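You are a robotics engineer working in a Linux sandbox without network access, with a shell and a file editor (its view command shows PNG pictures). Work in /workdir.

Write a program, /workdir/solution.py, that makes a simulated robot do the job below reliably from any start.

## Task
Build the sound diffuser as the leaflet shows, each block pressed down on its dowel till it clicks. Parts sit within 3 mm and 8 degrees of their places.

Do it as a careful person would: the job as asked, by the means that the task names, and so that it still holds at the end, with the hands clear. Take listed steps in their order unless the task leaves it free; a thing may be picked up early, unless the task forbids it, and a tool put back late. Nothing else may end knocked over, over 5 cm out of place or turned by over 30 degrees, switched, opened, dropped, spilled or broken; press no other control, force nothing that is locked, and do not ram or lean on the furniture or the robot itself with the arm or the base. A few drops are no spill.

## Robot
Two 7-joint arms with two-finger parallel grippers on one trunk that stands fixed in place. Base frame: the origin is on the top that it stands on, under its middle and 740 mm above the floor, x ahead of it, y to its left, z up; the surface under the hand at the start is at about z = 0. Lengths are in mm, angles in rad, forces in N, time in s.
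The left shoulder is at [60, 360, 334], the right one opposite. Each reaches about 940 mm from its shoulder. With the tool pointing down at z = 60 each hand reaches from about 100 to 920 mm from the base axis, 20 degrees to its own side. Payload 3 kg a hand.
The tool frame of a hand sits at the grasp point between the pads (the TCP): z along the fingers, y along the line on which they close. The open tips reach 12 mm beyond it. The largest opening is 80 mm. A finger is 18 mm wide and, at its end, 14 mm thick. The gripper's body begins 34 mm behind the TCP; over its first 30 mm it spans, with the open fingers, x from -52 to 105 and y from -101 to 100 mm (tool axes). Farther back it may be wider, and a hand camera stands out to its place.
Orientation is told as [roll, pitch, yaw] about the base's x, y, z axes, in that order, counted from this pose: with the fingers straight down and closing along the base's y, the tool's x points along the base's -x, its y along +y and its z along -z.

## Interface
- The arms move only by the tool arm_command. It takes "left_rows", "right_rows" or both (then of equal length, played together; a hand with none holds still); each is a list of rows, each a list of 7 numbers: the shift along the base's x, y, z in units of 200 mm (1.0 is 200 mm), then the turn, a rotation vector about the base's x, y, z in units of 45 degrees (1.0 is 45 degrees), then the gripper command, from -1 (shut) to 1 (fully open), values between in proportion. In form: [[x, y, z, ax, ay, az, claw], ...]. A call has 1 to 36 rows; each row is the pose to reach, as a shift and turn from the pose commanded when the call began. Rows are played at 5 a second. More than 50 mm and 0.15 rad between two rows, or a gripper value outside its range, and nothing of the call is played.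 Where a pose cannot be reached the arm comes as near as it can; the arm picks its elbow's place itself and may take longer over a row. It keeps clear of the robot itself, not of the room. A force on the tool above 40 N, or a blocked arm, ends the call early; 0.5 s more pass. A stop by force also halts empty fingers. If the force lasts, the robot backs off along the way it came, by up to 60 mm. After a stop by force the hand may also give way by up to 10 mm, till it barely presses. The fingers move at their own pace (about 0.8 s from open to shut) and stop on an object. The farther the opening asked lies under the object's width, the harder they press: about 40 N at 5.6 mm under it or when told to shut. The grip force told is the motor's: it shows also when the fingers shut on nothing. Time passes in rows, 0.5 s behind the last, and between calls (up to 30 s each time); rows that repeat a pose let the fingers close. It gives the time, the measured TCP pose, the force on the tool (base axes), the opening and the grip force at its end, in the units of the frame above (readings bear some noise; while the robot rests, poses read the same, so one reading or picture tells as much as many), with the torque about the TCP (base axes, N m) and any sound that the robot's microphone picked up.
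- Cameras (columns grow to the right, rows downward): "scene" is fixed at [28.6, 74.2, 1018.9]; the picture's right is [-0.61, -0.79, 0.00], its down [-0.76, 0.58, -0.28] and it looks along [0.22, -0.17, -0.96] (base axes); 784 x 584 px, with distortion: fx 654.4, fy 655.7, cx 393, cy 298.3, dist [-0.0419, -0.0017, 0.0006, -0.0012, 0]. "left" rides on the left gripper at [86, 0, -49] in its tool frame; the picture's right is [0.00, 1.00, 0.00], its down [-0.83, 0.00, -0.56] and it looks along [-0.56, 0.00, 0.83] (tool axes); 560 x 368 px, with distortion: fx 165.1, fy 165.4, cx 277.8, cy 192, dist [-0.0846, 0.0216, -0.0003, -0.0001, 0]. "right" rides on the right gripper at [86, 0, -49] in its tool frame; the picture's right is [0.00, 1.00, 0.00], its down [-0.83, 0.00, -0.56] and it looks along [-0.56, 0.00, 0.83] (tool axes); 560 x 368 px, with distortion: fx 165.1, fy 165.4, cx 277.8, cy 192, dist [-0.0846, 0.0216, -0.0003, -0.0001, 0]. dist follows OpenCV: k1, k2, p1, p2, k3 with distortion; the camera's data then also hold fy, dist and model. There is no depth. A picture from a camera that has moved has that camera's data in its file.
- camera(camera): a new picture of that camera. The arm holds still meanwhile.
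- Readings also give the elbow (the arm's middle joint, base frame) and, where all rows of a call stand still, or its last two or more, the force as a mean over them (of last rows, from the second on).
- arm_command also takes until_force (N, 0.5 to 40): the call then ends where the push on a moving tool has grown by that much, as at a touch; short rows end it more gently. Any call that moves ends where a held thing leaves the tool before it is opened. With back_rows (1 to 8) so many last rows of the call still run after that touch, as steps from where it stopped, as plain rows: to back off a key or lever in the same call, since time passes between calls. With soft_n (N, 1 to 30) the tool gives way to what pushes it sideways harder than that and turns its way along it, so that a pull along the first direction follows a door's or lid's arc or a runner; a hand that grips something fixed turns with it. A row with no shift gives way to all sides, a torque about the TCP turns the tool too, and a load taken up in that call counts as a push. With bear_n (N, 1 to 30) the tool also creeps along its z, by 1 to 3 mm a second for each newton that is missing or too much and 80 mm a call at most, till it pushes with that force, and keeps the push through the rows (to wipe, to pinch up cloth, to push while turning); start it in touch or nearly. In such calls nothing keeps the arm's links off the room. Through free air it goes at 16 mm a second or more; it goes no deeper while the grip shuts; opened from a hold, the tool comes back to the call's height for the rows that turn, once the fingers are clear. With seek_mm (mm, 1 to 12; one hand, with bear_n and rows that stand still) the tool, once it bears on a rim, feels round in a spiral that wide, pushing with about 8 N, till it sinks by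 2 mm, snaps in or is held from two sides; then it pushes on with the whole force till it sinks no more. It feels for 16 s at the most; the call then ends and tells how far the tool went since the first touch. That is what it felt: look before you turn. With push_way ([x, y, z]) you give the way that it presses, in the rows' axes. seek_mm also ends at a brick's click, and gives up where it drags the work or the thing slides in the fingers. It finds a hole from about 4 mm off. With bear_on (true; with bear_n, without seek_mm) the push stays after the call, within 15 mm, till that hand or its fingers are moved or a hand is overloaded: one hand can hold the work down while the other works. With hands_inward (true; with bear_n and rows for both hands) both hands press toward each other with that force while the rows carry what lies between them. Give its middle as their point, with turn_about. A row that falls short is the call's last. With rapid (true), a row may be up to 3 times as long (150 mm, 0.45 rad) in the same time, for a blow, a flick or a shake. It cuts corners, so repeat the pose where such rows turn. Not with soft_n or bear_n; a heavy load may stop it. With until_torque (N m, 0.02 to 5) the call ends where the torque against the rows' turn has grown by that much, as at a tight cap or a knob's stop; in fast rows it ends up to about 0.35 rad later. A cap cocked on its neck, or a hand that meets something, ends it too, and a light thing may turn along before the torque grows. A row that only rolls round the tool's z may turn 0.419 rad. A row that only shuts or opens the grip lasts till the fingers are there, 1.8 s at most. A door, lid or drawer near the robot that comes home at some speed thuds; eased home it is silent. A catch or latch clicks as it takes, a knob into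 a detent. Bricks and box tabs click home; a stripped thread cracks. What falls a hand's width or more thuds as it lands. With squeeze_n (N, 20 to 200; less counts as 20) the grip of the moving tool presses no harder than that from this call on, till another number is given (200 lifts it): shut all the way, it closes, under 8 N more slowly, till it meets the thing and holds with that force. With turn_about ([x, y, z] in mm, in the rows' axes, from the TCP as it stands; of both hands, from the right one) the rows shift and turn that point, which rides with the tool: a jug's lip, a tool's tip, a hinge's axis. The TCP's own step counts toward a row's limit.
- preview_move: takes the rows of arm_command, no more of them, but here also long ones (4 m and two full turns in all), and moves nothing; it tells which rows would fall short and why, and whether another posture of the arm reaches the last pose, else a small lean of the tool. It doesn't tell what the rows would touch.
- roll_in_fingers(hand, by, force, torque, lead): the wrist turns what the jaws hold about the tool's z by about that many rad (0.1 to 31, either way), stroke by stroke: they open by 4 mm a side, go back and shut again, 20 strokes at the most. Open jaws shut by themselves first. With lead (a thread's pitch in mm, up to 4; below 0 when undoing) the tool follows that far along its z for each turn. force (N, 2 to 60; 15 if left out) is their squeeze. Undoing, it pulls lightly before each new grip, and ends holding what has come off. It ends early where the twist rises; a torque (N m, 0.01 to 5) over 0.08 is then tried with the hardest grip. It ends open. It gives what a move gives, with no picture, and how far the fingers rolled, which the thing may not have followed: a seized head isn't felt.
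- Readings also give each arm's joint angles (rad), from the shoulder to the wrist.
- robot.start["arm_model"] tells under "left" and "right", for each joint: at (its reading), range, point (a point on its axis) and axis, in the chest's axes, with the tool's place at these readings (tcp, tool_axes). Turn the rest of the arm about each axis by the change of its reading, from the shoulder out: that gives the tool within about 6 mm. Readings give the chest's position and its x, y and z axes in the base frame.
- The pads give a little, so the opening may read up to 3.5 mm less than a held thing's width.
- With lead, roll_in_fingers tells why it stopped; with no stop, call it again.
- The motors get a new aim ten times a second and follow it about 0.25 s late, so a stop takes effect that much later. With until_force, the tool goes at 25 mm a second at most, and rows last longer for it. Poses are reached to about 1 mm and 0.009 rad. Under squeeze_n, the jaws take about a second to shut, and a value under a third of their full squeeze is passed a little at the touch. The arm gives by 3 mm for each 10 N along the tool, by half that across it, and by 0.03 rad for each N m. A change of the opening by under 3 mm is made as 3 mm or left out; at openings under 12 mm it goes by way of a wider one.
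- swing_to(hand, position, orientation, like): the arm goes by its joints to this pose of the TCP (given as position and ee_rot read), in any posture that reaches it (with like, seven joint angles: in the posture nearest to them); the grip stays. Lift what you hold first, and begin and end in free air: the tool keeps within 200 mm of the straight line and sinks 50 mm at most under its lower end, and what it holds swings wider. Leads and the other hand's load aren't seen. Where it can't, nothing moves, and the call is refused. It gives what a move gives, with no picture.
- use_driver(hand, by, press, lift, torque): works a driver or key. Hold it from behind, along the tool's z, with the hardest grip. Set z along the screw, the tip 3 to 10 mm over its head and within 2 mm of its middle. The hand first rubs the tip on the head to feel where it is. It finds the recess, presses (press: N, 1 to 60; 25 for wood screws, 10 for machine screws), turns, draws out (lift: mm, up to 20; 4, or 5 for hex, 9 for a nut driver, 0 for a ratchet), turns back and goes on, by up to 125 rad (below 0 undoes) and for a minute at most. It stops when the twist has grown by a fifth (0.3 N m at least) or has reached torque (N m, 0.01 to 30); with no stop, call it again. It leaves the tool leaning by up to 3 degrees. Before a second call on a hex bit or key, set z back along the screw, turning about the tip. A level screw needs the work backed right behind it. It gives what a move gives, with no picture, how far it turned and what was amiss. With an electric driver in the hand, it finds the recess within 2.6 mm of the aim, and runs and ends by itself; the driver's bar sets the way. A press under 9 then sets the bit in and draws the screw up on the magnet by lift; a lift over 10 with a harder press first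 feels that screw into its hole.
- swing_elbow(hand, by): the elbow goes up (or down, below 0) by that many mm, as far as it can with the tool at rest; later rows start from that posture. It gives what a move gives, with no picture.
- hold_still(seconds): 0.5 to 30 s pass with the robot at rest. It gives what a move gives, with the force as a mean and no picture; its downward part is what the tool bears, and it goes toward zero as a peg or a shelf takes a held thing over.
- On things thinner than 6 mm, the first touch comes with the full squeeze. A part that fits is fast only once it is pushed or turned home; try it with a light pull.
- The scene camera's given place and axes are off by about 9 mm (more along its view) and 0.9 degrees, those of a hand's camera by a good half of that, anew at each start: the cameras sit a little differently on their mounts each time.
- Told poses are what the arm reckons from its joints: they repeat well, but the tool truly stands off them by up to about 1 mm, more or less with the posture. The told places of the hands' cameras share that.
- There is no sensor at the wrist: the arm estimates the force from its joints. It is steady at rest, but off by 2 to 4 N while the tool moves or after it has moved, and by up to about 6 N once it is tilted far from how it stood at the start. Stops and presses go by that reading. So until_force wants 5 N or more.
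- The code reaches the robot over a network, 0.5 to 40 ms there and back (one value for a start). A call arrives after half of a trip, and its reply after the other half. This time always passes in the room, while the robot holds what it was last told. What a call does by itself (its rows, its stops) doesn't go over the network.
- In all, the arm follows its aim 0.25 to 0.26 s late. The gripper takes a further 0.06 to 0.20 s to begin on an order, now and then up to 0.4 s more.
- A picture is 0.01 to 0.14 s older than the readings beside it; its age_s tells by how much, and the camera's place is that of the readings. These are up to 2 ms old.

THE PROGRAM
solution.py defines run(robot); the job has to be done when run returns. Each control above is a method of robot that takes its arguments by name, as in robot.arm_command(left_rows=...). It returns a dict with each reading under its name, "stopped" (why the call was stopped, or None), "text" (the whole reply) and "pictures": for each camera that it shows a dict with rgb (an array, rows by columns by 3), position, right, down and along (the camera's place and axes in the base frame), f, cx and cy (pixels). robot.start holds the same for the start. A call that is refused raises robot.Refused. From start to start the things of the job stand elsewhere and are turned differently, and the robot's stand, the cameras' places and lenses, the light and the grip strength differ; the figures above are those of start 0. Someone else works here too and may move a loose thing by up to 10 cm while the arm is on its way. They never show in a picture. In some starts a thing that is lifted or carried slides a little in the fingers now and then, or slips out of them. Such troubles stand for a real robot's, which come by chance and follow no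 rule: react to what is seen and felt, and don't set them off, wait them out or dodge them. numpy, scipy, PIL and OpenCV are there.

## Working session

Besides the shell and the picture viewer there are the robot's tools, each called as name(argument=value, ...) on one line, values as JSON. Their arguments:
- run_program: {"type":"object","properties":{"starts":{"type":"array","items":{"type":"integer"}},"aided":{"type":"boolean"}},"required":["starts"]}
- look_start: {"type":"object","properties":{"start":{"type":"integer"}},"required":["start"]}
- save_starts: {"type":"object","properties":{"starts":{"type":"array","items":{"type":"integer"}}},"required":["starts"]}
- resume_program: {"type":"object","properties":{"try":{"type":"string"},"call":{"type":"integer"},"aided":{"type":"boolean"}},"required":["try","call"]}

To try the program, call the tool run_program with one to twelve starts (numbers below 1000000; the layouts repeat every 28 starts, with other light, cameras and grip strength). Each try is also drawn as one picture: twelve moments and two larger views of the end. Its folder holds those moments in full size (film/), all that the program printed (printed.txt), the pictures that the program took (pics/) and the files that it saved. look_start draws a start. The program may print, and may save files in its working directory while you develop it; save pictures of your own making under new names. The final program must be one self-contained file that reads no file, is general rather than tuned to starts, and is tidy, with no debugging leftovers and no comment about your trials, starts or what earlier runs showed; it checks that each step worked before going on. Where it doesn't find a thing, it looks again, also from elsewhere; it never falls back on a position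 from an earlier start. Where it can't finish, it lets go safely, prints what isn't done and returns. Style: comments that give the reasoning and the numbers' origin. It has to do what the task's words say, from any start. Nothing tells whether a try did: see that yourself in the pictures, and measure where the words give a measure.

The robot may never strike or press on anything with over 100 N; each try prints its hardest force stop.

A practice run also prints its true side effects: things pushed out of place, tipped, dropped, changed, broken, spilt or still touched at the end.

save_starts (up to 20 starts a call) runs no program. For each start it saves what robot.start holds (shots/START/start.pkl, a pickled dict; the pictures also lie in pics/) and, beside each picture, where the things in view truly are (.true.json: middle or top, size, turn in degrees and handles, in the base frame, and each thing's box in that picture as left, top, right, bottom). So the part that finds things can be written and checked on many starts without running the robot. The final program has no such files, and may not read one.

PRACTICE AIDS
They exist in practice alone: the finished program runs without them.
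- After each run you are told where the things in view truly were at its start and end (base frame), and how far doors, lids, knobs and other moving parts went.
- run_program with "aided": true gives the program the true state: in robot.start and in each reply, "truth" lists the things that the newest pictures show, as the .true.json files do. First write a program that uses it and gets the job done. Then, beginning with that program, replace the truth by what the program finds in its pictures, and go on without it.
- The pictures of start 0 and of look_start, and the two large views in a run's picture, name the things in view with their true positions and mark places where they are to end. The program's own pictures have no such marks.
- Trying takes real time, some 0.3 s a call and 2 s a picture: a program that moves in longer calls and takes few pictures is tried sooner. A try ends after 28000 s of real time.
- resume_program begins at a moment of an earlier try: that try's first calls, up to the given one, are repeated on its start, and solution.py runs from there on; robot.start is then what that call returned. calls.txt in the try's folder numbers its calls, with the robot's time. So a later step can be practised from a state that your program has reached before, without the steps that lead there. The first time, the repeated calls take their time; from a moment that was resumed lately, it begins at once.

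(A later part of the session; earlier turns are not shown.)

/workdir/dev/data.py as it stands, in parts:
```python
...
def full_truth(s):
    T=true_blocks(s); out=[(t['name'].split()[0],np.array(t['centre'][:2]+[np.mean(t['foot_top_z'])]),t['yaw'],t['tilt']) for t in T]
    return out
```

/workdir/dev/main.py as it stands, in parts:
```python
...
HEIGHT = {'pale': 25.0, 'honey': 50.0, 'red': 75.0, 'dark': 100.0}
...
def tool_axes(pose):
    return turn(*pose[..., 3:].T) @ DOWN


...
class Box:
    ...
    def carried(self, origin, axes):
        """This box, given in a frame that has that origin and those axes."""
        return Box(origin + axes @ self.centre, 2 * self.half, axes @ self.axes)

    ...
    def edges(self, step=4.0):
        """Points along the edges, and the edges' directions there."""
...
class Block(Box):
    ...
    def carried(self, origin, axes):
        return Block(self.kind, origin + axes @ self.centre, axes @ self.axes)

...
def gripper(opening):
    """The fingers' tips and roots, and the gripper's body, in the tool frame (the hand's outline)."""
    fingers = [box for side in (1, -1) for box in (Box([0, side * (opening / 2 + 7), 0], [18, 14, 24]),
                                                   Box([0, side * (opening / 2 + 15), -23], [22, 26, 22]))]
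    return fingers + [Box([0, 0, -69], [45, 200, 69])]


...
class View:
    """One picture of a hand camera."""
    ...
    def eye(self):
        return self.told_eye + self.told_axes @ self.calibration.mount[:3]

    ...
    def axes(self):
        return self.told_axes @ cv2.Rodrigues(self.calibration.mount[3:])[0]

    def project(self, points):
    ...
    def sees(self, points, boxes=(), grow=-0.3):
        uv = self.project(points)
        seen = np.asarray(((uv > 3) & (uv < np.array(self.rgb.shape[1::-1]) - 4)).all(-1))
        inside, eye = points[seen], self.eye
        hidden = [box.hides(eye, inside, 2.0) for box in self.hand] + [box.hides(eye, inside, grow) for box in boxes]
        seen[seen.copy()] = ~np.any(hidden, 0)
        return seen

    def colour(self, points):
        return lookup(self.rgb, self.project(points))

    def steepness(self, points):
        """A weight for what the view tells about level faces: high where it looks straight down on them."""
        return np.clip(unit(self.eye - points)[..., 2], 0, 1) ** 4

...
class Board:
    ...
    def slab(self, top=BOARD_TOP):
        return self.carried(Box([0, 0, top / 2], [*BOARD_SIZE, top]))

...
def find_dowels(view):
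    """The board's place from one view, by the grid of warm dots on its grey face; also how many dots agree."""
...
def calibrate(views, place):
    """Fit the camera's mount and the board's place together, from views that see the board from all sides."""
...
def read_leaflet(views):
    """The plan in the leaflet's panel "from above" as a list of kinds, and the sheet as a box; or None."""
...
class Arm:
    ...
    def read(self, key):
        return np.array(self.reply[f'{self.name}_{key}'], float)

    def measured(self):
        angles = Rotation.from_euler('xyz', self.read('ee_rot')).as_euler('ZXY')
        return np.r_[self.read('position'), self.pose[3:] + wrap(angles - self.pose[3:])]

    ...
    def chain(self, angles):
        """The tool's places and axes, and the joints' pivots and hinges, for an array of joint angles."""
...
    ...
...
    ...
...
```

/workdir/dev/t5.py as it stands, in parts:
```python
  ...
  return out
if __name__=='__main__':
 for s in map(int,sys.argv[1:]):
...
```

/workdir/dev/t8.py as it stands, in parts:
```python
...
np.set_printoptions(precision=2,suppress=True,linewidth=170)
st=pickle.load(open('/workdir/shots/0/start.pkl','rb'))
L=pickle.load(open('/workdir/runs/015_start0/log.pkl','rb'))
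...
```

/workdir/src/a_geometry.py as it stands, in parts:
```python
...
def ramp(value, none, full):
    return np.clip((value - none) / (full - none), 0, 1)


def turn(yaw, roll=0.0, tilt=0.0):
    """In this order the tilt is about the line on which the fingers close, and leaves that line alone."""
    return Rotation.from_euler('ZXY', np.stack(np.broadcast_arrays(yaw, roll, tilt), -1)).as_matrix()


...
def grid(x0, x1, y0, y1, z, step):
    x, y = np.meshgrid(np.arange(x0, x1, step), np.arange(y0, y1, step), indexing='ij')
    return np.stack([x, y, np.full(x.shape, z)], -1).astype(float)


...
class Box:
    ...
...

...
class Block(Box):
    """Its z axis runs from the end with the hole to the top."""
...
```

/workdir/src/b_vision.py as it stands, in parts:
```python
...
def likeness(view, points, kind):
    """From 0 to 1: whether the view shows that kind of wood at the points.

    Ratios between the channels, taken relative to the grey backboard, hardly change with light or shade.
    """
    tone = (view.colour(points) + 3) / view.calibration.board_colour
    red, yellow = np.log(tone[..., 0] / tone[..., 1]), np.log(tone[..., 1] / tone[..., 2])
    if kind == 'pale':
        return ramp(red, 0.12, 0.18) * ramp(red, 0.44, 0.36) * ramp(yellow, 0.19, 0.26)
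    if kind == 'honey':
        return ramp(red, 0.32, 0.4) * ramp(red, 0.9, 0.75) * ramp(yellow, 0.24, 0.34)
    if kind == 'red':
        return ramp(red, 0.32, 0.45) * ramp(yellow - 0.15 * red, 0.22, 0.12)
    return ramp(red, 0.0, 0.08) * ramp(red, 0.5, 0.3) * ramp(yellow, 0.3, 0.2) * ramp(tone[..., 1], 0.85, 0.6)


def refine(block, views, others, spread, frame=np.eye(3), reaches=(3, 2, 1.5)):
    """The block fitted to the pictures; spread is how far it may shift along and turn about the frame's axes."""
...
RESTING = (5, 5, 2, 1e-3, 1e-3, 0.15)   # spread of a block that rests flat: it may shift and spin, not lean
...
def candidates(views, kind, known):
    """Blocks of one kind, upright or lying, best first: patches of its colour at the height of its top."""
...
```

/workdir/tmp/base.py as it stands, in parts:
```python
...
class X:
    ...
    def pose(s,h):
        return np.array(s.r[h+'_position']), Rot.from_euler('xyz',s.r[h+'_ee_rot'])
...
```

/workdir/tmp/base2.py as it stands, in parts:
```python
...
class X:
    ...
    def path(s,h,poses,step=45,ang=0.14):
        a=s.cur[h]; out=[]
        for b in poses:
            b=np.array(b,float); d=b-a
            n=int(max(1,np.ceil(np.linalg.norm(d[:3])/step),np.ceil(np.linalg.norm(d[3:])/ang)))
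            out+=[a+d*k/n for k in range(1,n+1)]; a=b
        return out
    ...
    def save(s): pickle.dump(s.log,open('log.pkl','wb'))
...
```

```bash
            yaw, roll = np.arctan2(-closing[0], closing[1]), np.arcsin(closing[2])
            lean = np.arctan2(*(top @ turn(yaw, roll))[[0, 2]])
            flip = np.arctan2(-block.axes[:, 2] @ ahead, block.axes[:, 2] @ top)
            ways = []
            # The pads go 9 mm under the top, or 3 mm where the tips need the room; in the middle or near an end.
            for tilt, shift, depth in itertools.product(tilts, (0, 1, -1), (9, 3)):
                # Stand it up if the hand can turn so far; else keep it lying, or lay it down if it is upside down.
                turns = [(flip, True)] * (across != 2) + ([(0, False)] if up != 2 else [(np.pi / 2, False), (-np.pi / 2, False)])
                turns = [(by, upright) for by, upright in turns if TILTS.min() - 0.01 < tilt + by < TILTS.max() + 0.01]
                if turns:
                    by, upright = turns[0]
                    pads = top * (block.half[up] - depth) + ahead * shift * (block.half[3 - up - across] - 10)
                    # A block that is to be turned over is best held at the end that will be on top.
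                    cost = abs(tilt) * 4 + 1.5 * (depth < 9) + (shift * np.sign(by) if abs(by) > 0.1 else 1.5 * abs(shift))
                    tcp = block.centre + pads + PADS * turn(yaw, roll, tilt + lean)[:, 2]
                    ways.append(([*tcp, yaw, roll, tilt + lean], tilt + by, upright, cost))
            if ways:
                grips += self.clear_grips(block, others, width, ways)
        return sorted(grips, key=lambda grip: grip.cost)

    def clear_grips(self, block, others, width, ways):
        poses = np.array([way[0] for way in ways])
        reach = {arm: self.within_reach(arm, arm.unwound(poses)) for arm in self.arms}
        grips = []
        for slack in (16, 8):   # the opening beyond the block's width: ample, or narrow where room is short
            hands = placed(gripper(width + slack) + FITTINGS, poses)
            fixed, loose = self.gaps(hands, self.fixed()).min(1), self.gaps(hands, others)
            low = hands.bottom.min(1)
            clear = (fixed > MARGIN) & (low > min(block.bottom, 4) + MARGIN) & (block.gaps(hands)[:, 4:].min(1) > MARGIN)
            for arm in self.arms:
                for k in np.flatnonzero(clear & reach[arm]):
                    pose = arm.unwound(poses[k])
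                    gap = min([fixed[k], *loose[k][loose[k] > MARGIN]])
                    # Tight gaps cost, and so do parts below 16 mm, which might meet the rim of a tray.
                    cost = (ways[k][3] + 1.5 * (slack < 16) + max(0, 12 - gap) / 2 + max(0, 16 - low[k]) / 2
                            + abs(arm.twist(pose)) / 2 + np.linalg.norm(pose[:2] - arm.shoulder[:2]) / 300)
                    blockers = [other for other, apart in zip(others, loose[k]) if apart <= MARGIN]
                    grips.append(Grip(arm, block, pose, width, width + slack, *ways[k][1:3], cost, blockers))
        return grips

    def room(self, grip, poses, slack):
        """The hand's least gap where it lets go at these poses; negative where the arm doesn't reach."""
        hands = placed(gripper(grip.width + slack) + FITTINGS, poses)
        gaps = np.minimum(self.gaps(hands, self.fixed() + self.others(grip.block)).min(1), hands.bottom.min(1) - 2)
        clear = gaps > MARGIN
        if clear.any():
            gaps[clear] = np.where(self.within_reach(grip.arm, poses[clear]), gaps[clear], -1)
        return gaps

    def onto_board(self, grip):
        """The moves that take the gripped block onto one of its dowels, best first."""
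        cells = np.repeat(self.board.open_cells(grip.block.kind), 4)
        yaws = self.board.place[2] + np.arange(len(cells)) * np.pi / 2
        poses = grip.poses_over(np.array([self.board.block(cell).centre for cell in cells]), yaws)
        gaps = self.room(grip, poses, 4)
        costs = (np.abs(poses[:, 3] - grip.pose[3]) + np.abs(grip.arm.twist(poses))) / 2 + np.maximum(0, 7 - gaps)
        costs += np.linalg.norm(poses[:, :2] - grip.pose[:2], axis=1) / 200
        return [Move(grip, poses[k], int(cells[k])) for k in np.argsort(costs) if gaps[k] > MARGIN][:3]

    def onto_spots(self, grip, keep_clear=None):
        """Moves to a free spot from which the block can be taken better; keep_clear is another grip's hand."""
        others = self.others(grip.block)
        level = grip.hold.carried(np.zeros(3), tool_axes(np.r_[0, 0, 0, 0, 0, grip.put_tilt]))
        radius = np.linalg.norm(np.abs(level.axes[:2]) @ level.half)
        spots = self.spots + [0, 0, level.centre[2] - level.bottom]
        free = np.min([box.distance(spots * [1, 1, 0]) for box in self.fixed() + others], 0) - radius
        if keep_clear is not None:
            free = np.minimum(free, keep_clear.distance(spots[:, None, None] * [1, 1, 0] + [0, 0, level.top - level.bottom]).min((1, 2)) - radius)
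        # Room around a spot counts up to 50 mm; beyond that, a spot near the board is the better one.
        order = np.argsort(np.linalg.norm(spots[:, :2] - self.board.place[:2], axis=1) / 12 - np.minimum(free, 50))
        tried = []
        for spot in spots[order[free[order] > 10]]:
            if len(tried) == 25 or any(np.linalg.norm(spot - earlier) < 30 for earlier in tried):
                continue
            tried.append(spot)
            poses = grip.poses_over(np.tile(spot, (24, 1)), np.arange(24) * np.pi / 12)
            gaps = self.room(grip, poses, 16)
            costs = np.abs(grip.arm.twist(poses)) + np.abs(poses[:, 3] - grip.pose[3]) / 2 + np.maximum(0, 15 - gaps) / 2
            for k in [k for k in np.argsort(costs) if gaps[k] > MARGIN][:3]:
                there = grip.hold.carried(poses[k, :3], tool_axes(poses[k]))
                tilts = TILTS[:1] if grip.upright else TILTS[np.abs(TILTS) > 0.5]
                if any(next_grip.upright and not next_grip.blockers for next_grip in self.grips(there, others, tilts)):
                    yield Move(grip, poses[k])
                    break

    def moves(self, blocks, keep_clear=None, depth=2):
        """The moves that bring one of the blocks nearer to the board (or out of a hand's way), best first."""
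        grips = [grip for block in blocks for grip in self.grips(block, self.others(block))]
        # A block that needs a second grip anyway goes first, while the board beside it is still low.
        easy = {grip.block for grip in grips if grip.rank == 0}
        free = sorted((grip for grip in grips if not grip.blockers), key=lambda g: (g.block in easy, g.rank, g.cost))
        searched = []
        for grip in free:
            direct = self.onto_board(grip) if grip.rank == 0 and keep_clear is None else []
            yield from direct
            sort = grip.arm, grip.block, grip.put_tilt, grip.upright
            if searched.count(sort) < 2 and (grip.rank > 0 or keep_clear is not None):
                searched.append(sort)
                yield from itertools.islice(self.onto_spots(grip, keep_clear), 2)
        for grip in [grip for grip in free if grip.rank == 0 and grip.put_tilt and keep_clear is None][:4]:
            yield from itertools.islice(self.onto_spots(grip), 2)
        cleared = []
        for grip in sorted((grip for grip in grips if grip.blockers and depth), key=lambda g: (len(g.blockers) + g.rank, g.cost)):
            if grip.blockers not in cleared and len(cleared) < 4:
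                cleared.append(grip.blockers)
                hand = placed(gripper(grip.opening) + FITTINGS, grip.pose[None])
                yield from self.moves(grip.blockers, hand, depth - 1)

    def route(self, arm, start, goal, parts):
        """Waypoints from above the start to above the goal, or None: straight, or in a bow around the columns."""
        def away(pose):
            shoulder = min((owner.shoulder for owner in self.arms), key=lambda s: np.linalg.norm(pose[:2] - s[:2]))
            out = pose[:2] - shoulder[:2]
            return np.r_[shoulder[:2] + unit(out) * max(np.linalg.norm(out), 300), pose[2:]]

        first, last = raised(start, parts), raised(goal, parts)
        middle = np.r_[290, 0, max(first[2], last[2]), (first[3:] + last[3:]) / 2]
        middle[3] += (arm.twist(first) + arm.twist(last)) / 2 - arm.twist(middle)
        for between in ([], [away(first), away(last)], [away(first), middle, away(last)]):
            way = [first, *between, last]
            poses = spaced(way, 25, 0.15)
            if (self.gaps(placed(parts, poses), self.fixed() + self.blocks).min() > MARGIN
                    and self.within_reach(arm, np.vstack([poses, spaced([goal, last], 40, 1)])).all()):
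                return way
        return None


E
cat > e_job.py <<'E'
# ---------------------------------------------------------------------------------------- the job

# Places of the left hand's camera (x, y, z, yaw and tilt in degrees); the right hand's are their mirror images.
# The overview covers the bench from above, the side views add its near corners from elsewhere.
OVERVIEW = [(340, 330, 390, 0, 25), (290, 0, 420, 0, 25), (290, -130, 380, -60, 20), (170, -60, 340, -90, 10)]
SIDE_VIEWS = [(330, 160, 330, 0, 10), (220, 570, 360, 50, 25)]
# These are counted from the board's middle and face three ways, which sets the mount's error apart.
AROUND_BOARD = [(0, 60, 250, -90, 10), (50, 0, 250, -160, 10), (-40, 0, 240, 0, 0)]
TOUCH = 10      # N; the force reading is off by up to 6 N while the tool moves
LIKELY = 0.3    # least score of a block in the pictures


class Builder:
    def __init__(self, robot):
        self.robot = robot
        self.arms = [Arm(robot, 'right'), Arm(robot, 'left')]
        self.arm = None     # the arm at work; the other one is parked
        self.bench = Bench(self.arms)
        self.grip = None    # the grip by which a block is held just now
        self.hold = None    # and that block, in the tool frame

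    # ---- getting about

    def park(self, arm):
        """Out to the arm's own side, by a place that is higher than the leaflet and clear of the column."""
        gate = np.array([420, arm.side * 560, 400, arm.side * 0.5, 0, 0])
        arm.opening = 80.0
        way = self.bench.route(arm, arm.pose, gate, gripper(80) + FITTINGS) if arm is self.arm else None
        arm.travel(*(way or [arm.pose + UP * max(0, gate[2] - arm.pose[2]), gate]),
                   np.array([100, arm.side * 760, 400, arm.side * 1.5, 0, 0]))
        arm.hub = arm.chain(arm.read('joint angles')[None])[3][0, 1]
        if arm is self.arm:
            self.arm = None

    def use(self, arm):
        if arm is not self.arm:
            if self.arm:
                self.park(self.arm)
            self.arm = arm
            arm.travel(np.array([420, arm.side * 560, 400, arm.side * 0.5, 0, 0]))

    def look_from(self, stations, origin=(0, 0)):
        arm, views = self.arm, []
        arm.opening = 80.0
        for x, y, z, yaw, tilt in stations:
            pose = np.array([origin[0] + x, origin[1] + arm.side * y, z, arm.side * np.radians(yaw), 0, np.radians(tilt)])
            pose[:3] -= tool_axes(pose) @ CAMERA
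            way = self.bench.route(arm, arm.pose, pose, gripper(80) + FITTINGS) or [pose]
            if arm.can_follow(way):
                arm.travel(*way)
                views.append(arm.look())
        return views

    # ---- finding things

    def get_bearings(self):
        """Calibrate both cameras on the board, read the leaflet and list the blocks."""
        bench, views = self.bench, []
        for arm in self.arms:
            self.park(arm)
        for arm in self.arms:
            self.use(arm)
            for stations in (OVERVIEW, SIDE_VIEWS + OVERVIEW, OVERVIEW):
                own = self.look_from(stations)[-len(OVERVIEW):]
                count, place = max((find_dowels(view) for view in own[1:]), key=lambda found: found[0])
                if count > 10:
                    own += self.look_from(AROUND_BOARD, place)
                    place = calibrate(own[1:], place)
                    if place is not None:
                        break
            else:
                raise Trouble('the backboard was not found')
            views += own
        bench.board = Board(place)
        for arm in self.arms[::-1] + [None]:
            leaflet = read_leaflet(views)
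            if leaflet and self.suits_dowels(leaflet[0], views):
                break
            if arm is None:
                raise Trouble('the leaflet could not be read')
            self.use(arm)
            views += self.look_from([(x, y, 330, yaw, 25) for x, y, yaw in ((300, 0, -90), (300, -150, -120), (330, 100, -60))])
        bench.board.design, bench.leaflet = leaflet[0], [leaflet[1]]
        self.survey(views)

    def suits_dowels(self, design, views):
        """Whether the cells that the plan leaves empty are just those without a dowel."""
        board = self.bench.board
        dowels = CELLS @ turn(board.place[2]).T + [*board.place[:2], DOWEL_TOP - 1]
        colours = np.array([view.colour(dowels) + 8 for view in views[-len(AROUND_BOARD):] if view.sees(dowels).all()])
        if not len(colours):
            return True
        warm = np.log(colours[..., 0] / colours[..., 2]).mean(0)
        empty = np.array([kind is None for kind in design])
        return not empty.all() and warm[empty].max(initial=-np.inf) < warm[~empty].min()

    def survey(self, views=()):
        """List the loose blocks anew, with more pictures from other places as long as one is missing."""
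        views = list(views)
        if views and self.take_stock(views):
            return
        first, second = sorted(self.arms, key=lambda arm: arm is not self.arm)
        stations = [(first, OVERVIEW), (first, SIDE_VIEWS), (second, SIDE_VIEWS + OVERVIEW)]
        for arm, places in stations[bool(views):]:
            self.use(arm)
            views += self.look_from(places)
            if self.take_stock(views):
                return

    def take_stock(self, views):
        """Returns whether every block that the plan still needs was found."""
        bench, board = self.bench, self.bench.board
        close = sorted(views, key=lambda view: np.linalg.norm(view.eye[:2] - board.place[:2]))[:3]
        if not board.follow(close, [], 8) and not board.follow(close[:1], [], 105):
            return False
        seated, blocks = board.blocks(), []
        for kind in reversed(HEIGHT):   # tall ones first, as they hide the low ones
            found = []
            for block in candidates(views, kind, seated + blocks) if board.open_cells(kind) else []:
                taken = bench.leaflet + seated + blocks + found
                if block.score > LIKELY and all(box.gaps(placed([block], np.zeros((1, 6)), np.eye(3))).min() > -4 for box in taken):
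                    found.append(block)
            blocks += found[:len(board.open_cells(kind))]
        for block in blocks:
            for earlier in bench.blocks:    # a block that hasn't moved has its hole where it had it
                along = earlier.axes[:, 2] @ block.axes[:, 2]
                if np.linalg.norm(earlier.centre - block.centre) < 4 and abs(along) > 0.9:
                    block.sure = earlier.sure * np.sign(along)
            find_hole(block, views, seated + [other for other in blocks if other is not block])
        bench.blocks = blocks
        sheet = bench.leaflet[0]
        corners = [box.centre[:2] for box in blocks + STAND] + [arm.shoulder[:2] for arm in self.arms] + [
            (sheet.centre + side * sheet.half[0] * sheet.axes[:, 0])[:2] for side in (1, -1)]
        bench.spots = flat_spots(views, blocks, [board.slab(), *seated, sheet], np.array(corners))
        return len(blocks) == sum(len(board.open_cells(kind)) for kind in HEIGHT)

    # ---- one move

    def checked(self, move):
        """Find the move's waypoints, and ask the robot whether its arm can follow them."""
        grip, arm, route = move.grip, move.grip.arm, self.bench.route
        move.way_on = route(arm, grip.pose, move.pose, gripper(grip.width) + FITTINGS + [grip.hold])
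        if move.way_on is None or not self.bench.within_reach(arm, np.array([grip.pose, move.pose])).all():
            return False
        self.use(arm)
        move.way_in = route(arm, arm.pose, grip.pose, gripper(80) + FITTINGS)
        if move.way_in is None:
            return False
        way = [*move.way_in, grip.pose, move.way_on[0]]
        if arm.can_follow(way + move.way_on[1:] + [move.pose]):
            return True
        self.bench.failed.append((arm, move.pose if arm.can_follow(way) else grip.pose))
        return False

    def pick(self, move):
        """Go down on the block in stages, with a picture at each, since someone may move it meanwhile."""
        grip, arm, bench = move.grip, self.arm, self.bench
        block, hold, pose = grip.block, grip.hold, grip.pose
        others = bench.others(block) + bench.board.blocks()
        arm.opening = grip.opening
        arm.travel(*move.way_in)
        over_top = block.top + 10 - placed(gripper(grip.opening)[:4], pose[None]).bottom.min()
        for height in (over_top, 0, None):
            view = arm.look()
            block = follow(block, view, others)
            if block.score < LIKELY or np.linalg.norm(block.centre - grip.block.centre) > 8:
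                raise Trouble(f'a {block.kind} block is no longer where it was')
            find_hole(block, [view], others)
            if block.axes[:, 2] @ grip.block.axes[:, 2] < 0:
                grip.block.axes, grip.block.sure = block.axes, block.sure
                raise Trouble(f'a {block.kind} block has its hole at the other end')
            pose = pose_for(hold, block, pose)
            if height is None:
                break
            arm.travel(pose + UP * (arm.pose[2] - pose[2]))
            if not arm.move(pose + UP * height, step=5, until_force=TOUCH) and arm.pose[2] > pose[2] + 2.5:
                bench.failed.append((arm, grip.pose))
                raise Trouble(f'the hand met something on its way down to a {block.kind} block')
        if np.linalg.norm(pose[:2] - arm.pose[:2]) > 3.5:
            raise Trouble(f'a {block.kind} block moved between the fingers')
        arm.set_opening(0)
        if abs(arm.read('gripper_width') + 0.5 - grip.width) > 1.5:     # the pads give by about half a millimetre
            arm.set_opening(grip.opening)
            bench.failed.append((arm, grip.pose))
            raise Trouble(f'the fingers did not close squarely on a {block.kind} block')
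        # The fingers centre the block and square it up; only its place along the pads is left to chance.
        hold.centre = block.held_at(arm.measured()).centre * [1, 0, 1]
        self.grip, self.hold = grip, hold
        self.hold.sure = block.sure
        bench.blocks.remove(grip.block)

    def held_block(self):
        pose = self.arm.measured()
        return self.hold.carried(pose[:3], tool_axes(pose))

    def check_hold(self):
        """Take a picture and measure how the block sits in the fingers, where it may slide or swivel."""
        if self.arm.read('gripper_width') < self.grip.width - 10:
            raise Trouble(f'a {self.hold.kind} block slipped out of the fingers')
        view, pose, block = self.arm.look(), self.arm.measured(), self.held_block()
        axes = tool_axes(pose)
        shifts = grid(-12, 13, -12, 13, 0, 1.5).reshape(-1, 3)[:, [0, 2, 1]] @ axes.T
        spins = np.outer(np.arange(-6, 7) * 0.04, axes[:, 1])
        stayed = refine(block, [view], [], (0.5, 0.15, 0.5, 1e-3, 0.004, 1e-3), axes)
        slid = refine(scan(block, [view], [], shifts, spins), [view], [], (2, 0.15, 2, 1e-3, 0.04, 1e-3), axes)
        found = slid if slid.score > stayed.score + 0.08 else stayed
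        if found.score < LIKELY / 2:
            raise Trouble(f'the {block.kind} block in the fingers cannot be made out')
        sure, self.hold = self.hold.sure, found.held_at(pose)
        self.hold.sure = sure
        return view

    def let_go(self, opening):
        """Open, and rise clear. Returns the block as it should now stand."""
        block = self.held_block()
        block.sure = self.hold.sure
        self.arm.set_opening(opening)
        self.grip = self.hold = None
        self.arm.rise(raised(self.arm.pose, gripper(80) + FITTINGS)[2])
        return block

    def put_down(self, move):
        arm, bench = self.arm, self.bench
        target = move.grip.hold.carried(move.pose[:3], tool_axes(move.pose))
        for height in (25, -8):     # the last leg aims below the bench and ends at the touch
            self.check_hold()
            pose = pose_for(self.hold, target, move.pose)
            arm.travel(pose + UP * (arm.pose[2] - pose[2]))
            touched = not arm.move(pose + UP * height, step=5 if height > 0 else 2, until_force=TOUCH)
        if not touched or self.held_block().bottom > 7:
            bench.failed.append((arm, move.pose))
            raise Trouble(f'a {target.kind} block found no flat place to stand')
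        block = self.let_go(move.grip.width + 16)
        view, others = arm.look(), bench.blocks + bench.board.blocks()
        target.centre, target.sure = block.centre, block.sure
        block = follow(target, view, others)
        if block.score < LIKELY:
            raise Trouble(f'a {block.kind} block did not stay where it was put')
        find_hole(block, [view], others)
        bench.blocks.append(block)

    def aim(self, move):
        """The tool's pose with the block on its seat, from one picture of both the block and the board."""
        board = self.bench.board
        view = self.check_hold()
        if not board.follow([view], self.bench.blocks + [self.held_block()], 6):
            raise Trouble('the board is no longer where it was')
        seat = board.block(move.cell)
        sideways = move.grip.hold.carried(move.pose[:3], tool_axes(move.pose)).axes[:, 0] @ seat.axes
        seat.axes = seat.axes @ turn(np.round(np.arctan2(sideways[1], sideways[0]) / (np.pi / 2)) * np.pi / 2)
        return pose_for(self.hold, seat, move.pose)

    def insert(self, move):
        """Lower the block between its neighbours onto the dowel, and press till it clicks."""
        arm, board = self.arm, self.bench.board
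        block = board.block(move.cell)
        around = [other for other in board.blocks() if np.linalg.norm((other.centre - block.centre)[:2]) < 1.5 * PITCH]
        above = UP * (max([DOWEL_TOP] + [other.top for other in around]) - BOARD_TOP + 6)
        seat = self.aim(move)
        arm.travel(seat + UP * (arm.pose[2] - seat[2]))
        arm.move(seat + above, step=5, until_force=TOUCH)
        arm.clicked, nudge = False, np.zeros(6)
        for attempt in range(7):
            seat = self.aim(move) + nudge
            arm.travel(seat + above)
            arm.move(seat - 4 * UP, step=2.5, until_force=12)
            short = self.held_block().bottom - BOARD_TOP
            if 5 < short < DOWEL_TOP - BOARD_TOP + 3:       # on the dowel's tip: feel for the hole
                arm.play(np.tile(arm.pose, (3, 1)), bear_n=16, seek_mm=3, push_way=[0, 0, -1])
                short = self.held_block().bottom - BOARD_TOP
            for force in (22, 30):      # the catch takes at about 20 N
                if short <= 5 and not arm.clicked:
                    arm.move(arm.pose - 14 * UP, step=2, until_force=force)
            if arm.clicked:
                break
            # It stood on a neighbour, or stuck: back up, and keep a little further from those of that height.
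            met = [other for other in around if abs(other.top - BOARD_TOP - short) < 5]
            away = unit(sum((unit((block.centre - other.centre)[:2]) for other in met), np.zeros(2)))
            nudge[:2] = 0.7 * (away if attempt % 3 == 0 and away.any() else RING[3 * attempt % 8, :2] @ turn(board.place[2])[:2, :2].T)
            arm.rise(seat[2] + above[2])
        else:
            self.bench.failed.append((arm, move.pose))
            raise Trouble(f'a {block.kind} block would not go down on its dowel')
        self.let_go(move.grip.width + 4)
        board.seated.add(move.cell)
        view = arm.look()
        board.follow([view], self.bench.blocks, 10)
        if not self.is_seated(move.cell, [view]):
            board.seated.remove(move.cell)
            raise Trouble(f'a {block.kind} block is not on its dowel after the click')

    def is_seated(self, cell, views):
        """Whether the pictures show the cell's block within the 3 mm and 8 degrees that the task allows."""
        board = self.bench.board
        block = board.block(cell)
        others = [board.block(other) for other in board.seated - {cell}] + self.bench.blocks
        found = refine(block, views, others, (1, 1, 1, 1e-3, 1e-3, 0.03))
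        return (found.score > LIKELY / 2 and np.linalg.norm(found.centre - block.centre) < 3
                and found.axes[:, 0] @ block.axes[:, 0] > np.cos(np.radians(8)))

    def carry(self, move):
        self.arm.travel(*move.way_on)
        if move.cell is None:
            self.put_down(move)
        else:
            self.insert(move)

    def clear_hand(self):
        """After trouble: rise, and put down on a free spot what the fingers may still hold."""
        arm = self.arm
        if self.grip and arm.read('gripper_width') < self.grip.width - 10:
            self.grip = self.hold = None
        if not self.grip:
            arm.rise(raised(arm.pose, gripper(80) + FITTINGS)[2])
            return
        parts = gripper(self.grip.width) + FITTINGS + [self.hold]
        arm.rise(raised(arm.pose, parts)[2])
        for move in itertools.islice(self.bench.onto_spots(self.grip), 10):
            move.way_on = self.bench.route(arm, arm.pose, move.pose, parts)
            if move.way_on and arm.can_follow([*move.way_on, move.pose]):
                self.carry(move)
                return
        arm.move(arm.pose - UP * self.held_block().bottom, step=3, until_force=TOUCH)
        self.let_go(self.grip.width + 8)

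    # ---- the whole

    def advance(self, kind):
        moves = self.bench.moves([block for block in self.bench.blocks if block.kind == kind])
        move = next(filter(self.checked, itertools.islice(moves, 150)), None)
        if move is None:
            self.bench.failed.clear()
            raise Trouble(f'no {kind} block can be taken')
        self.pick(move)
        self.carry(move)

    def build(self):
        self.get_bearings()
        board, troubles, upset = self.bench.board, 0, False
        for _ in range(80):     # 18 blocks, a few second grips, and ample spare
            kind = next((kind for kind in HEIGHT if board.open_cells(kind)), None)
            if kind is None:
                return
            try:
                if upset:
                    self.clear_hand()
                    self.survey()
                    upset = False
                before = len(board.seated)
                self.advance(kind)
                troubles *= len(board.seated) == before
            except (Trouble, self.robot.Refused) as trouble:
                print(f'{trouble}; looking again')
                troubles, upset = troubles + 1, True
                if troubles == 8:
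                    break
        raise Trouble(f'the {kind} blocks could not all be put on')

    def finish(self):
        """Let go, look the work over and take the hands clear. Returns the cells that lack their block."""
        board, views = self.bench.board, []
        for _ in range(3):
            try:
                if self.arm:
                    self.clear_hand()
                    if board and board.design:
                        views = self.look_from([(0, 0, 330, 0, 10), (0, 0, 330, -90, 10)], board.place)
                    self.park(self.arm)
            except (Trouble, self.robot.Refused) as trouble:
                print(trouble)
        if not board or not board.design:
            return None
        if views:
            board.follow(views, [], 10)
        return [cell for cell, kind in enumerate(board.design)
                if kind and (cell not in board.seated or views and not self.is_seated(cell, views))]


def run(robot):
    builder = Builder(robot)
    try:
        builder.build()
    except (Trouble, robot.Refused) as trouble:
        print(f'Stopping: {trouble}.')
    lacking = builder.finish()
    if lacking is None:
        print('Not done: no block is on the board.')
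    elif lacking:
        design = builder.bench.board.design
        print('Not done:', ', '.join(f'{design[cell]} block in row {cell // 5 + 1}, column {cell % 5 + 1}' for cell in lacking))
    else:
        print('Done: every block has clicked onto its dowel.')
E
python - <<'E'
import re
p='/workdir/src/e_job.py'; s=open(p).read()
s=s.replace("all(box.gaps(placed([block], np.zeros((1, 6)), np.eye(3))).min() > -4 for box in taken)","all(box.gap(block) > -4 for box in taken)")
open(p,'w').write(s)
p='/workdir/src/a_geometry.py'; s=open(p).read()
s=s.replace('''    def hides(self, eye''','''    def gap(self, box):
        return self.gaps(Box([box.centre], 2 * box.half, [box.axes]))[0]

    def hides(self, eye''')
open(p,'w').write(s)
E
cat > /workdir/src/mk.sh <<'E'
#!/bin/sh
cd /workdir/src
cat a_geometry.py b_vision.py c_arm.py d_plan.py e_job.py > ../dev/main.py
if [ "$1" = final ]; then cp ../dev/main.py ../solution.py; else cat ../dev/main.py debug.py > ../solution.py; fi
python -m pyflakes ../dev/main.py 2>/dev/null
python -c "import ast;ast.parse(open('/workdir/solution.py').read())"
E
chmod +x mk.sh; touch debug.py; ./mk.sh; wc ../dev/main.py
```

```text
 1366  9296 73590 ../dev/main.py
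```

```bash
cd /workdir/dev; cat > o1.py <<'E'
import sys,time,pickle,os
os.environ['OMP_NUM_THREADS']=os.environ['OPENBLAS_NUM_THREADS']='1'
from main import *; from data import *
cv2.setNumThreads(1)
np.set_printoptions(precision=1,suppress=True,linewidth=170)
class Fake:
    class Refused(Exception): pass
    start=pickle.load(open('/workdir/shots/0/start.pkl','rb'))
def mkview(l,arm):
    arm.reply=l['read']; pose=arm.measured()
    return View(l['pic'],arm.calibration,[p.carried(pose[:3],tool_axes(pose)) for p in gripper(80)])
def setup(s):
    B=Builder(Fake); L=log(s); views=[]; t=[time.time()]
    for k,arm in enumerate(B.arms):
        own=[mkview(L[8*k+i],arm) for i in range(1,8)]
        count,place=max((find_dowels(v) for v in own[1:4]),key=lambda f:f[0])
        place=calibrate(own[1:],place); views+=own
        arm.reply=L[8*(1-k)+3]['read']; arm.hub=arm.chain(arm.read('joint angles')[None])[3][0,1]
    t.append(time.time())
    B.bench.board=Board(place); lf=read_leaflet(views); t.append(time.time())
    ok=B.suits_dowels(lf[0],views); B.bench.board.design,B.bench.leaflet=lf[0],[lf[1]]
    full=B.take_stock(views); extra=''
    if not full: 
        views+=[mkview(L[8*k],a) for k,a in enumerate(B.arms)]; full=B.take_stock(views); extra='EXTRA'
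    t.append(time.time())
    d=''.join((k or '-')[0] for k in lf[0]); T=full_truth(s); err=[]
    for k,c,y,tl in T:
        e=min([np.linalg.norm(b.centre-c) for b in B.bench.blocks if b.kind==k] or [99]); err.append(e)
    bl=B.bench.blocks
    print(s,d=='hdprhr-hdpprd-rdhphd',ok,full,extra,len(bl),'err %.1f'%max(err),'minscore',*['%.2f'%min([b.score for b in bl if b.kind==k] or [0]) for k in HEIGHT],'sure',np.array([b.sure*(1 if b.axes[2,2]>-.5 else -1) for b in bl if abs(b.axes[2,2])<.5]),'%.1f'%min(b.sure*b.axes[2,2] for b in bl if abs(b.axes[2,2])>.5),len(B.bench.spots),np.diff(t),flush=True)
    return B,views
if __name__=='__main__':
  os.makedirs('../data/bench',exist_ok=True)
  for s in map(int,sys.argv[1:]):
    B,views=setup(s); pickle.dump((B.bench.board,B.bench.leaflet,B.bench.blocks,B.bench.spots,[a.hub for a in B.arms]),open(f'../data/bench/{s}.pkl','wb'))
    v=views[1]; im=cv2.resize(v.rgb,None,fx=2,fy=2)[...,::-1].clip(0,255).astype(np.uint8).copy()
    for b in B.bench.blocks+B.bench.leaflet+[B.bench.board.slab()]:
        p=b.edges(3)[0]
        for u in v.project(p[v.sees(p,[b])])*2+.5: cv2.circle(im,tuple(u.astype(int).tolist()),0,(0,255,0))
    for u in v.project(B.bench.spots)*2: cv2.circle(im,tuple(u.astype(int).tolist()),2,(255,0,255),-1)
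    cv2.imwrite(f'../data/bench/{s}.png',im[50:600,100:1020])
E
time python o1.py 0
```

```text
0 True True True  18 err 326.6 minscore 0.70 0.72 0.68 0.40 sure [0.8 0.8] 0.4 159 [ 6.   6.6 16.6]
real	0m30.208s
user	0m28.482s
sys	0m0.751s
```

```bash
cd /workdir/dev; python - <<'E'
from main import *; import pickle
np.set_printoptions(precision=2,suppress=True,linewidth=170)
for b in pickle.load(open('../data/bench/0.pkl','rb'))[2]: print(b.kind,b.centre,b.axes[:,2],round(b.score,2),round(b.sure,2))
E
```

```text
dark [360.38 269.15  53.45] [-0. -0.  1.] 0.64 2.92
dark [360.15 194.09  53.24] [0. 0. 1.] 0.63 3.72
dark [360.27 119.32  53.43] [-0.  0.  1.] 0.61 6.31
dark [269.5  385.29  20.61] [-0.02 -1.   -0.  ] 0.44 0.83
dark [  69.44 -474.13   51.6 ] [-0.  0.  1.] 0.4 0.38
red [ 285.06 -325.89   41.22] [0. 0. 1.] 0.85 4.19
red [ 360.   -250.59   41.91] [-0.  0.  1.] 0.75 5.0
red [285.68 119.35  40.36] [-0.  0.  1.] 0.75 7.58
red [ 284.75 -401.07   41.47] [-0.  0.  1.] 0.68 1.61
honey [285.51 194.44  28.36] [-0.  0.  1.] 0.82 4.43
honey [285.54 269.7   28.5 ] [-0. -0.  1.] 0.77 2.32
honey [ 209.65 -400.9    28.51] [0. 0. 1.] 0.76 1.73
honey [130.27  97.39  19.71] [-0.84 -0.54  0.  ] 0.73 0.79
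honey [ 285.24 -250.42   29.46] [-0. -0.  1.] 0.72 4.25
pale [137.44 232.49  12.5 ] [ 0. -0.  1.] 0.79 2.57
pale [ 210.06 -250.63   16.04] [-0.  0.  1.] 0.75 6.01
pale [ 209.92 -325.76   15.97] [-0. -0.  1.] 0.7 4.14
pale [212.19 145.47  15.26] [-0. -0.  1.] 0.7 5.24
```

View /workdir/data/bench/0.png

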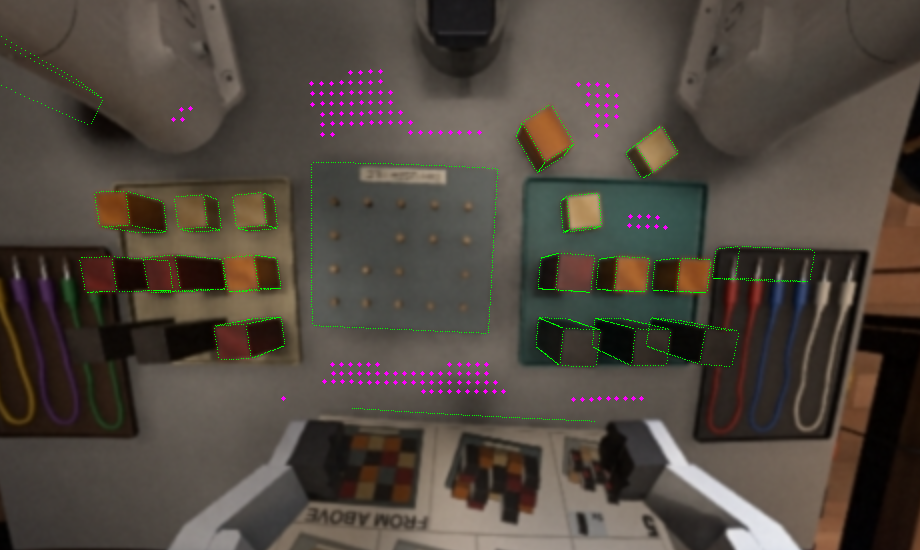

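```bash
cd /workdir/dev; cat > o2.py <<'E'
from o1 import *
def calviews(s):
    f=f'../data/cal2_{s}.pkl'; B=Builder(Fake); L=log(s); views=[]; C=pickle.load(open(f,'rb')) if os.path.exists(f) else None; out=[]
    for k,arm in enumerate(B.arms):
        if C: arm.calibration,place=C[k]
        own=[mkview(L[8*k+i],arm) for i in range(1,8)]
        if not C:
            count,place=max((find_dowels(v) for v in own[1:4]),key=lambda f:f[0]); place=calibrate(own[1:],place); out.append((arm.calibration,place))
        views+=own
    if not C: pickle.dump(out,open(f,'wb'))
    return B,views,place
def trueblocks(s):
    T=[Block(k,c,turn(np.radians(y),0,0) if t<45 else turn(np.radians(y),np.pi/2,0)) for k,c,y,t in full_truth(s)]
    sh=np.mean([b.centre[1] for b in T if b.kind=='red' and b.centre[1]>0][:1])-120
    for x in [(360,-325),(360,-400),(360,120),(360,195),(360,270)]:
        c=np.array([x[0],x[1]+sh,54])
        if not any(np.linalg.norm(b.centre-c)<30 for b in T): T.append(Block('dark',c,np.eye(3)))
    return T
if __name__=='__main__':
  rows=[]
  for s in map(int,sys.argv[1:]):
    B,views,place=calviews(s); T=trueblocks(s)
    for b in T:
        if b.axes[2,2]<.5: continue
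        lid=b.lid(); P=lid.centre+grid(-10,11,-10,11,0,10).reshape(-1,3)
        for n,v in enumerate(views):
            if v.sees(P,[o for o in T if o is not b]).all():
                t=(v.colour(P).mean(0)+3)/v.calibration.board_colour
                rows.append([s,n,list(HEIGHT).index(b.kind),*b.centre[:2],v.steepness(lid.centre),np.log(t[0]/t[1]),np.log(t[1]/t[2]),t[1]])
  np.save(f'../data/lid{sys.argv[1]}.npy',rows)
E
(python o2.py $(seq 0 13) & python o2.py $(seq 14 27); wait); python - <<'E'
import numpy as np,cv2
np.set_printoptions(precision=2,suppress=True,linewidth=170)
R=np.vstack([np.load(f'/workdir/data/lid{k}.npy') for k in (0,14)])
for k in range(4):
  for lo,hi in ((.1,.4),(.4,.8),(.8,1)):
    r=R[(R[:,2]==k)&(R[:,5]>lo)&(R[:,5]<=hi)]; print(k,lo,len(r),*np.percentile(r[:,6:],[0,2,15,50,85,98,100],axis=0).T)
print(R[(R[:,0]==0)&(R[:,2]==3)&(R[:,4]<0)&(R[:,5]>.1)])
E
```

```text
0 0.1 473 [0.03 0.2  0.23 0.24 0.26 0.33 0.44] [0.25 0.33 0.35 0.37 0.4  0.45 0.57] [0.25 0.43 1.17 1.45 1.69 1.96 2.16]
0 0.4 414 [0.05 0.19 0.22 0.23 0.26 0.28 0.34] [0.28 0.29 0.31 0.35 0.38 0.4  0.53] [0.34 0.84 1.13 1.45 1.73 1.93 2.23]
0 0.8 42 [0.11 0.17 0.21 0.22 0.27 0.32 0.35] [0.27 0.27 0.28 0.32 0.36 0.44 0.45] [0.36 0.38 0.96 1.48 1.98 2.07 2.15]
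1 0.1 391 [0.33 0.53 0.55 0.58 0.6  0.64 0.78] [0.59 0.7  0.75 0.83 0.89 0.97 1.1 ] [0.12 0.55 0.79 0.93 1.13 1.3  1.44]
1 0.4 303 [0.42 0.45 0.48 0.53 0.6  0.62 0.69] [0.43 0.45 0.48 0.66 0.78 0.92 1.21] [0.39 0.55 0.73 1.04 1.2  1.36 1.51]
1 0.8 93 [0.42 0.43 0.45 0.48 0.53 0.61 0.67] [0.36 0.36 0.37 0.43 0.53 0.83 1.03] [0.46 0.49 0.63 0.85 1.   1.37 1.46]
2 0.1 429 [0.67 0.75 0.83 0.93 0.99 1.04 1.4 ] [0.05 0.08 0.1  0.11 0.12 0.17 0.31] [0.09 0.2  0.37 0.45 0.53 0.62 0.7 ]
2 0.4 204 [0.44 0.49 0.61 0.73 0.89 0.98 1.09] [0.05 0.06 0.07 0.08 0.11 0.14 0.18] [0.17 0.27 0.35 0.52 0.69 0.88 0.9 ]
2 0.8 122 [0.48 0.49 0.53 0.57 0.78 1.14 1.22] [0.05 0.06 0.06 0.07 0.11 0.21 0.28] [0.08 0.09 0.25 0.51 0.77 0.88 0.93]
3 0.1 313 [-0.07  0.14  0.16  0.18  0.19  0.21  0.22] [0.06 0.07 0.08 0.09 0.11 0.12 0.14] [0.28 0.31 0.39 0.48 0.54 0.59 0.65]
3 0.4 232 [-0.11  0.03  0.14  0.15  0.18  0.38  0.46] [0.04 0.05 0.06 0.08 0.09 0.18 0.32] [0.06 0.09 0.33 0.52 0.65 0.73 0.79]
3 0.8 120 [-0.07  0.11  0.13  0.14  0.33  0.41  0.43] [0.03 0.04 0.06 0.07 0.17 0.29 0.37] [0.06 0.07 0.09 0.53 0.79 0.86 0.91]
[[   0.      0.      3.    360.   -325.      0.99    0.12    0.07    0.78]
 [   0.      1.      3.    360.   -325.      0.24    0.17    0.11    0.52]
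 [   0.      8.      3.    360.   -325.      0.21    0.17    0.09    0.45]
 [   0.      9.      3.    360.   -325.      0.4     0.16    0.09    0.43]
 [   0.      0.      3.    360.   -400.      0.91    0.14    0.07    0.84]
 [   0.      1.      3.    360.   -400.      0.15    0.19    0.11    0.5 ]
 [   0.      8.      3.    360.   -400.      0.13    0.19    0.1     0.44]
 [   0.      9.      3.    360.   -400.      0.23    0.19    0.1     0.4 ]]
```

```bash
cd /workdir/src; python - <<'E'
p='b_vision.py'; s=open(p).read()
s=s.replace('''    return ramp(red, 0.0, 0.08) * ramp(red, 0.5, 0.3) * ramp(yellow, 0.3, 0.2) * ramp(tone[..., 1], 0.85, 0.6)
''','''    light = tone[..., 1] - 0.25 * view.steepness(points)    # seen from straight above, the varnish mirrors the lamps
    return ramp(red, -0.05, 0.08) * ramp(red, 0.55, 0.35) * ramp(yellow, 0.4, 0.2) * ramp(light, 0.8, 0.6)
''')
open(p,'w').write(s)
E
./mk.sh; cd ../dev; cat > o3.py <<'E'
from o2 import *
for s in map(int,sys.argv[1:]):
    B,views,place=calviews(s); T=trueblocks(s); known=[]; acc={}
    for kind,n in (('dark',5),('red',4),('honey',5),('pale',4)):
        F=[]
        for b in candidates(views,kind,known):
            if all(o.gap(b)>-4 for o in F+known): F.append(b)
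        acc[kind]=F[:n+3]; known+=F[:n]
    txt=''
    for kind,n in (('dark',5),('red',4),('honey',5),('pale',4)):
        tr=[];fa=[]
        for b in acc[kind]:
            near=sorted(views,key=lambda v:np.linalg.norm(v.eye-b.centre)); near=[v for v in near if v.sees(b.lid().centre[None])[0]][:9]
            r=refine(b,near,[o for o in known if o is not b and o.gap(b)>-4],RESTING,reaches=(2,1.5))
            (tr if any(t.kind==kind and np.linalg.norm(t.centre-b.centre)<6 for t in T) else fa).append((b.score,r.score,*b.centre[:2]))
        tr=np.array(tr); fa=np.array(fa or [[0,0,0,0]])
        txt+=' | %s %d/%d %.2f %.2f f %.2f %.2f'%(kind[0],len(tr),n,*tr.min(0)[:2],*fa.max(0)[:2])+(' @%d,%d'%tuple(fa[fa[:,1].argmax(),2:]) if fa[:,1].max()>.3 else '')
    print(s,txt,flush=True)
E
time (python o3.py $(seq 0 13) > /tmp/a & python o3.py $(seq 14 27) >/tmp/b; wait); cat /tmp/a /tmp/b
```

```text
0  | d 5/5 0.65 0.66 f 0.44 0.35 @269,385 | r 4/4 0.68 0.69 f 0.36 0.35 @23,585 | h 5/5 0.72 0.73 f 0.51 0.50 @368,623 | p 4/4 0.70 0.68 f 0.31 0.31 @306,-612
1  | d 5/5 0.53 0.55 f 0.43 0.33 @268,385 | r 4/4 0.56 0.62 f 0.28 0.12 | h 5/5 0.64 0.64 f 0.55 0.36 @376,629 | p 4/4 0.59 0.58 f 0.28 0.27
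2  | d 5/5 0.43 0.43 f 0.30 0.30 | r 4/4 0.63 0.58 f 0.19 0.16 | h 5/5 0.55 0.58 f 0.41 0.30 | p 4/4 0.58 0.60 f 0.30 0.32 @307,-518
3  | d 5/5 0.57 0.63 f 0.37 0.29 | r 4/4 0.66 0.65 f 0.20 0.17 | h 5/5 0.72 0.71 f 0.55 0.36 @364,624 | p 4/4 0.61 0.61 f 0.32 0.33 @306,-613
4  | d 4/5 0.57 0.65 f 0.59 0.68 @369,123 | r 4/4 0.62 0.68 f 0.19 0.17 | h 5/5 0.70 0.69 f 0.58 0.47 @367,623 | p 4/4 0.66 0.64 f 0.34 0.29
5  | d 5/5 0.50 0.59 f 0.39 0.39 @270,668 | r 4/4 0.58 0.64 f 0.19 0.18 | h 5/5 0.59 0.55 f 0.41 0.41 @364,623 | p 4/4 0.61 0.59 f 0.34 0.34 @306,-609
6  | d 5/5 0.60 0.64 f 0.35 0.28 | r 4/4 0.59 0.63 f 0.21 0.21 | h 5/5 0.69 0.62 f 0.37 0.35 @374,631 | p 4/4 0.58 0.56 f 0.25 0.25
7  | d 5/5 0.49 0.53 f 0.36 0.32 @269,406 | r 4/4 0.48 0.55 f 0.22 0.17 | h 5/5 0.51 0.51 f 0.43 0.38 @369,624 | p 4/4 0.53 0.48 f 0.25 0.26
8  | d 5/5 0.61 0.60 f 0.46 0.35 @268,385 | r 4/4 0.66 0.70 f 0.24 0.16 | h 5/5 0.74 0.72 f 0.51 0.44 @367,610 | p 4/4 0.69 0.66 f 0.35 0.35 @305,-613
9  | d 5/5 0.58 0.62 f 0.42 0.33 @269,385 | r 4/4 0.64 0.67 f 0.21 0.16 | h 5/5 0.70 0.67 f 0.46 0.39 @367,624 | p 4/4 0.67 0.62 f 0.27 0.26
10  | d 5/5 0.58 0.66 f 0.39 0.29 | r 4/4 0.67 0.72 f 0.29 0.29 | h 5/5 0.73 0.73 f 0.39 0.37 @364,646 | p 4/4 0.71 0.66 f 0.21 0.24
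11  | d 5/5 0.41 0.46 f 0.21 0.17 | r 4/4 0.49 0.51 f 0.17 0.17 | h 5/5 0.43 0.45 f 0.30 0.30 | p 4/4 0.47 0.45 f 0.28 0.27
12  | d 4/5 0.56 0.62 f 0.63 0.70 @361,-401 | r 4/4 0.62 0.66 f 0.37 0.37 @18,590 | h 5/5 0.70 0.70 f 0.57 0.57 @368,626 | p 4/4 0.64 0.64 f 0.32 0.35 @307,-611
13  | d 5/5 0.50 0.57 f 0.27 0.26 | r 4/4 0.56 0.62 f 0.25 0.26 | h 5/5 0.66 0.66 f 0.37 0.38 @329,655 | p 4/4 0.50 0.56 f 0.35 0.34 @307,-519
14  | d 5/5 0.53 0.58 f 0.43 0.31 @268,385 | r 4/4 0.62 0.70 f 0.22 0.17 | h 5/5 0.68 0.70 f 0.50 0.36 @368,646 | p 4/4 0.61 0.62 f 0.31 0.32 @306,-611
15  | d 5/5 0.64 0.65 f 0.43 0.30 @268,385 | r 4/4 0.65 0.71 f 0.27 0.17 | h 5/5 0.70 0.70 f 0.41 0.36 @364,625 | p 4/4 0.71 0.67 f 0.28 0.26
16  | d 5/5 0.57 0.61 f 0.36 0.29 | r 4/4 0.61 0.62 f 0.23 0.21 | h 5/5 0.69 0.67 f 0.41 0.42 @331,662 | p 4/4 0.65 0.61 f 0.33 0.35 @306,-611
17  | d 5/5 0.58 0.67 f 0.36 0.33 @268,447 | r 4/4 0.65 0.71 f 0.37 0.36 @18,589 | h 5/5 0.76 0.73 f 0.52 0.52 @370,625 | p 4/4 0.61 0.67 f 0.32 0.34 @305,-611
18  | d 5/5 0.53 0.58 f 0.41 0.32 @269,385 | r 4/4 0.63 0.63 f 0.24 0.18 | h 5/5 0.64 0.65 f 0.39 0.32 @365,610 | p 4/4 0.64 0.59 f 0.28 0.28
19  | d 5/5 0.57 0.59 f 0.29 0.29 | r 4/4 0.69 0.73 f 0.21 0.20 | h 5/5 0.75 0.74 f 0.50 0.50 @366,644 | p 4/4 0.60 0.63 f 0.28 0.28
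20  | d 5/5 0.56 0.65 f 0.35 0.33 @179,606 | r 4/4 0.67 0.67 f 0.24 0.09 | h 5/5 0.75 0.68 f 0.43 0.39 @363,603 | p 4/4 0.67 0.66 f 0.28 0.26
21  | d 3/5 0.54 0.57 f 0.74 0.69 @385,291 | r 4/4 0.66 0.69 f 0.22 0.18 | h 5/5 0.71 0.65 f 0.26 0.26 | p 4/4 0.66 0.62 f 0.27 0.27
22  | d 4/5 0.49 0.52 f 0.73 0.72 @379,325 | r 4/4 0.68 0.61 f 0.18 0.16 | h 5/5 0.60 0.60 f 0.31 0.41 @532,-585 | p 4/4 0.37 0.36 f 0.25 0.23
23  | d 5/5 0.57 0.59 f 0.40 0.31 @269,386 | r 4/4 0.62 0.66 f 0.20 0.15 | h 5/5 0.68 0.64 f 0.46 0.36 @248,587 | p 4/4 0.65 0.61 f 0.31 0.32 @305,-610
24  | d 5/5 0.49 0.55 f 0.45 0.35 @269,384 | r 4/4 0.51 0.56 f 0.24 0.21 | h 5/5 0.62 0.63 f 0.43 0.33 @369,656 | p 4/4 0.65 0.62 f 0.26 0.29
25  | d 5/5 0.61 0.64 f 0.33 0.27 | r 4/4 0.65 0.68 f 0.21 0.16 | h 5/5 0.73 0.71 f 0.45 0.35 @329,668 | p 4/4 0.71 0.66 f 0.30 0.31 @307,-611
26  | d 5/5 0.50 0.52 f 0.36 0.37 @185,599 | r 4/4 0.57 0.66 f 0.18 0.17 | h 5/5 0.60 0.66 f 0.49 0.49 @368,623 | p 4/4 0.60 0.60 f 0.34 0.27
27  | d 5/5 0.47 0.48 f 0.35 0.28 | r 4/4 0.58 0.64 f 0.32 0.32 @-7,627 | h 5/5 0.61 0.62 f 0.45 0.46 @366,625 | p 4/4 0.60 0.54 f 0.23 0.23
real	3m53.182s
user	7m29.884s
sys	0m0.848s
```

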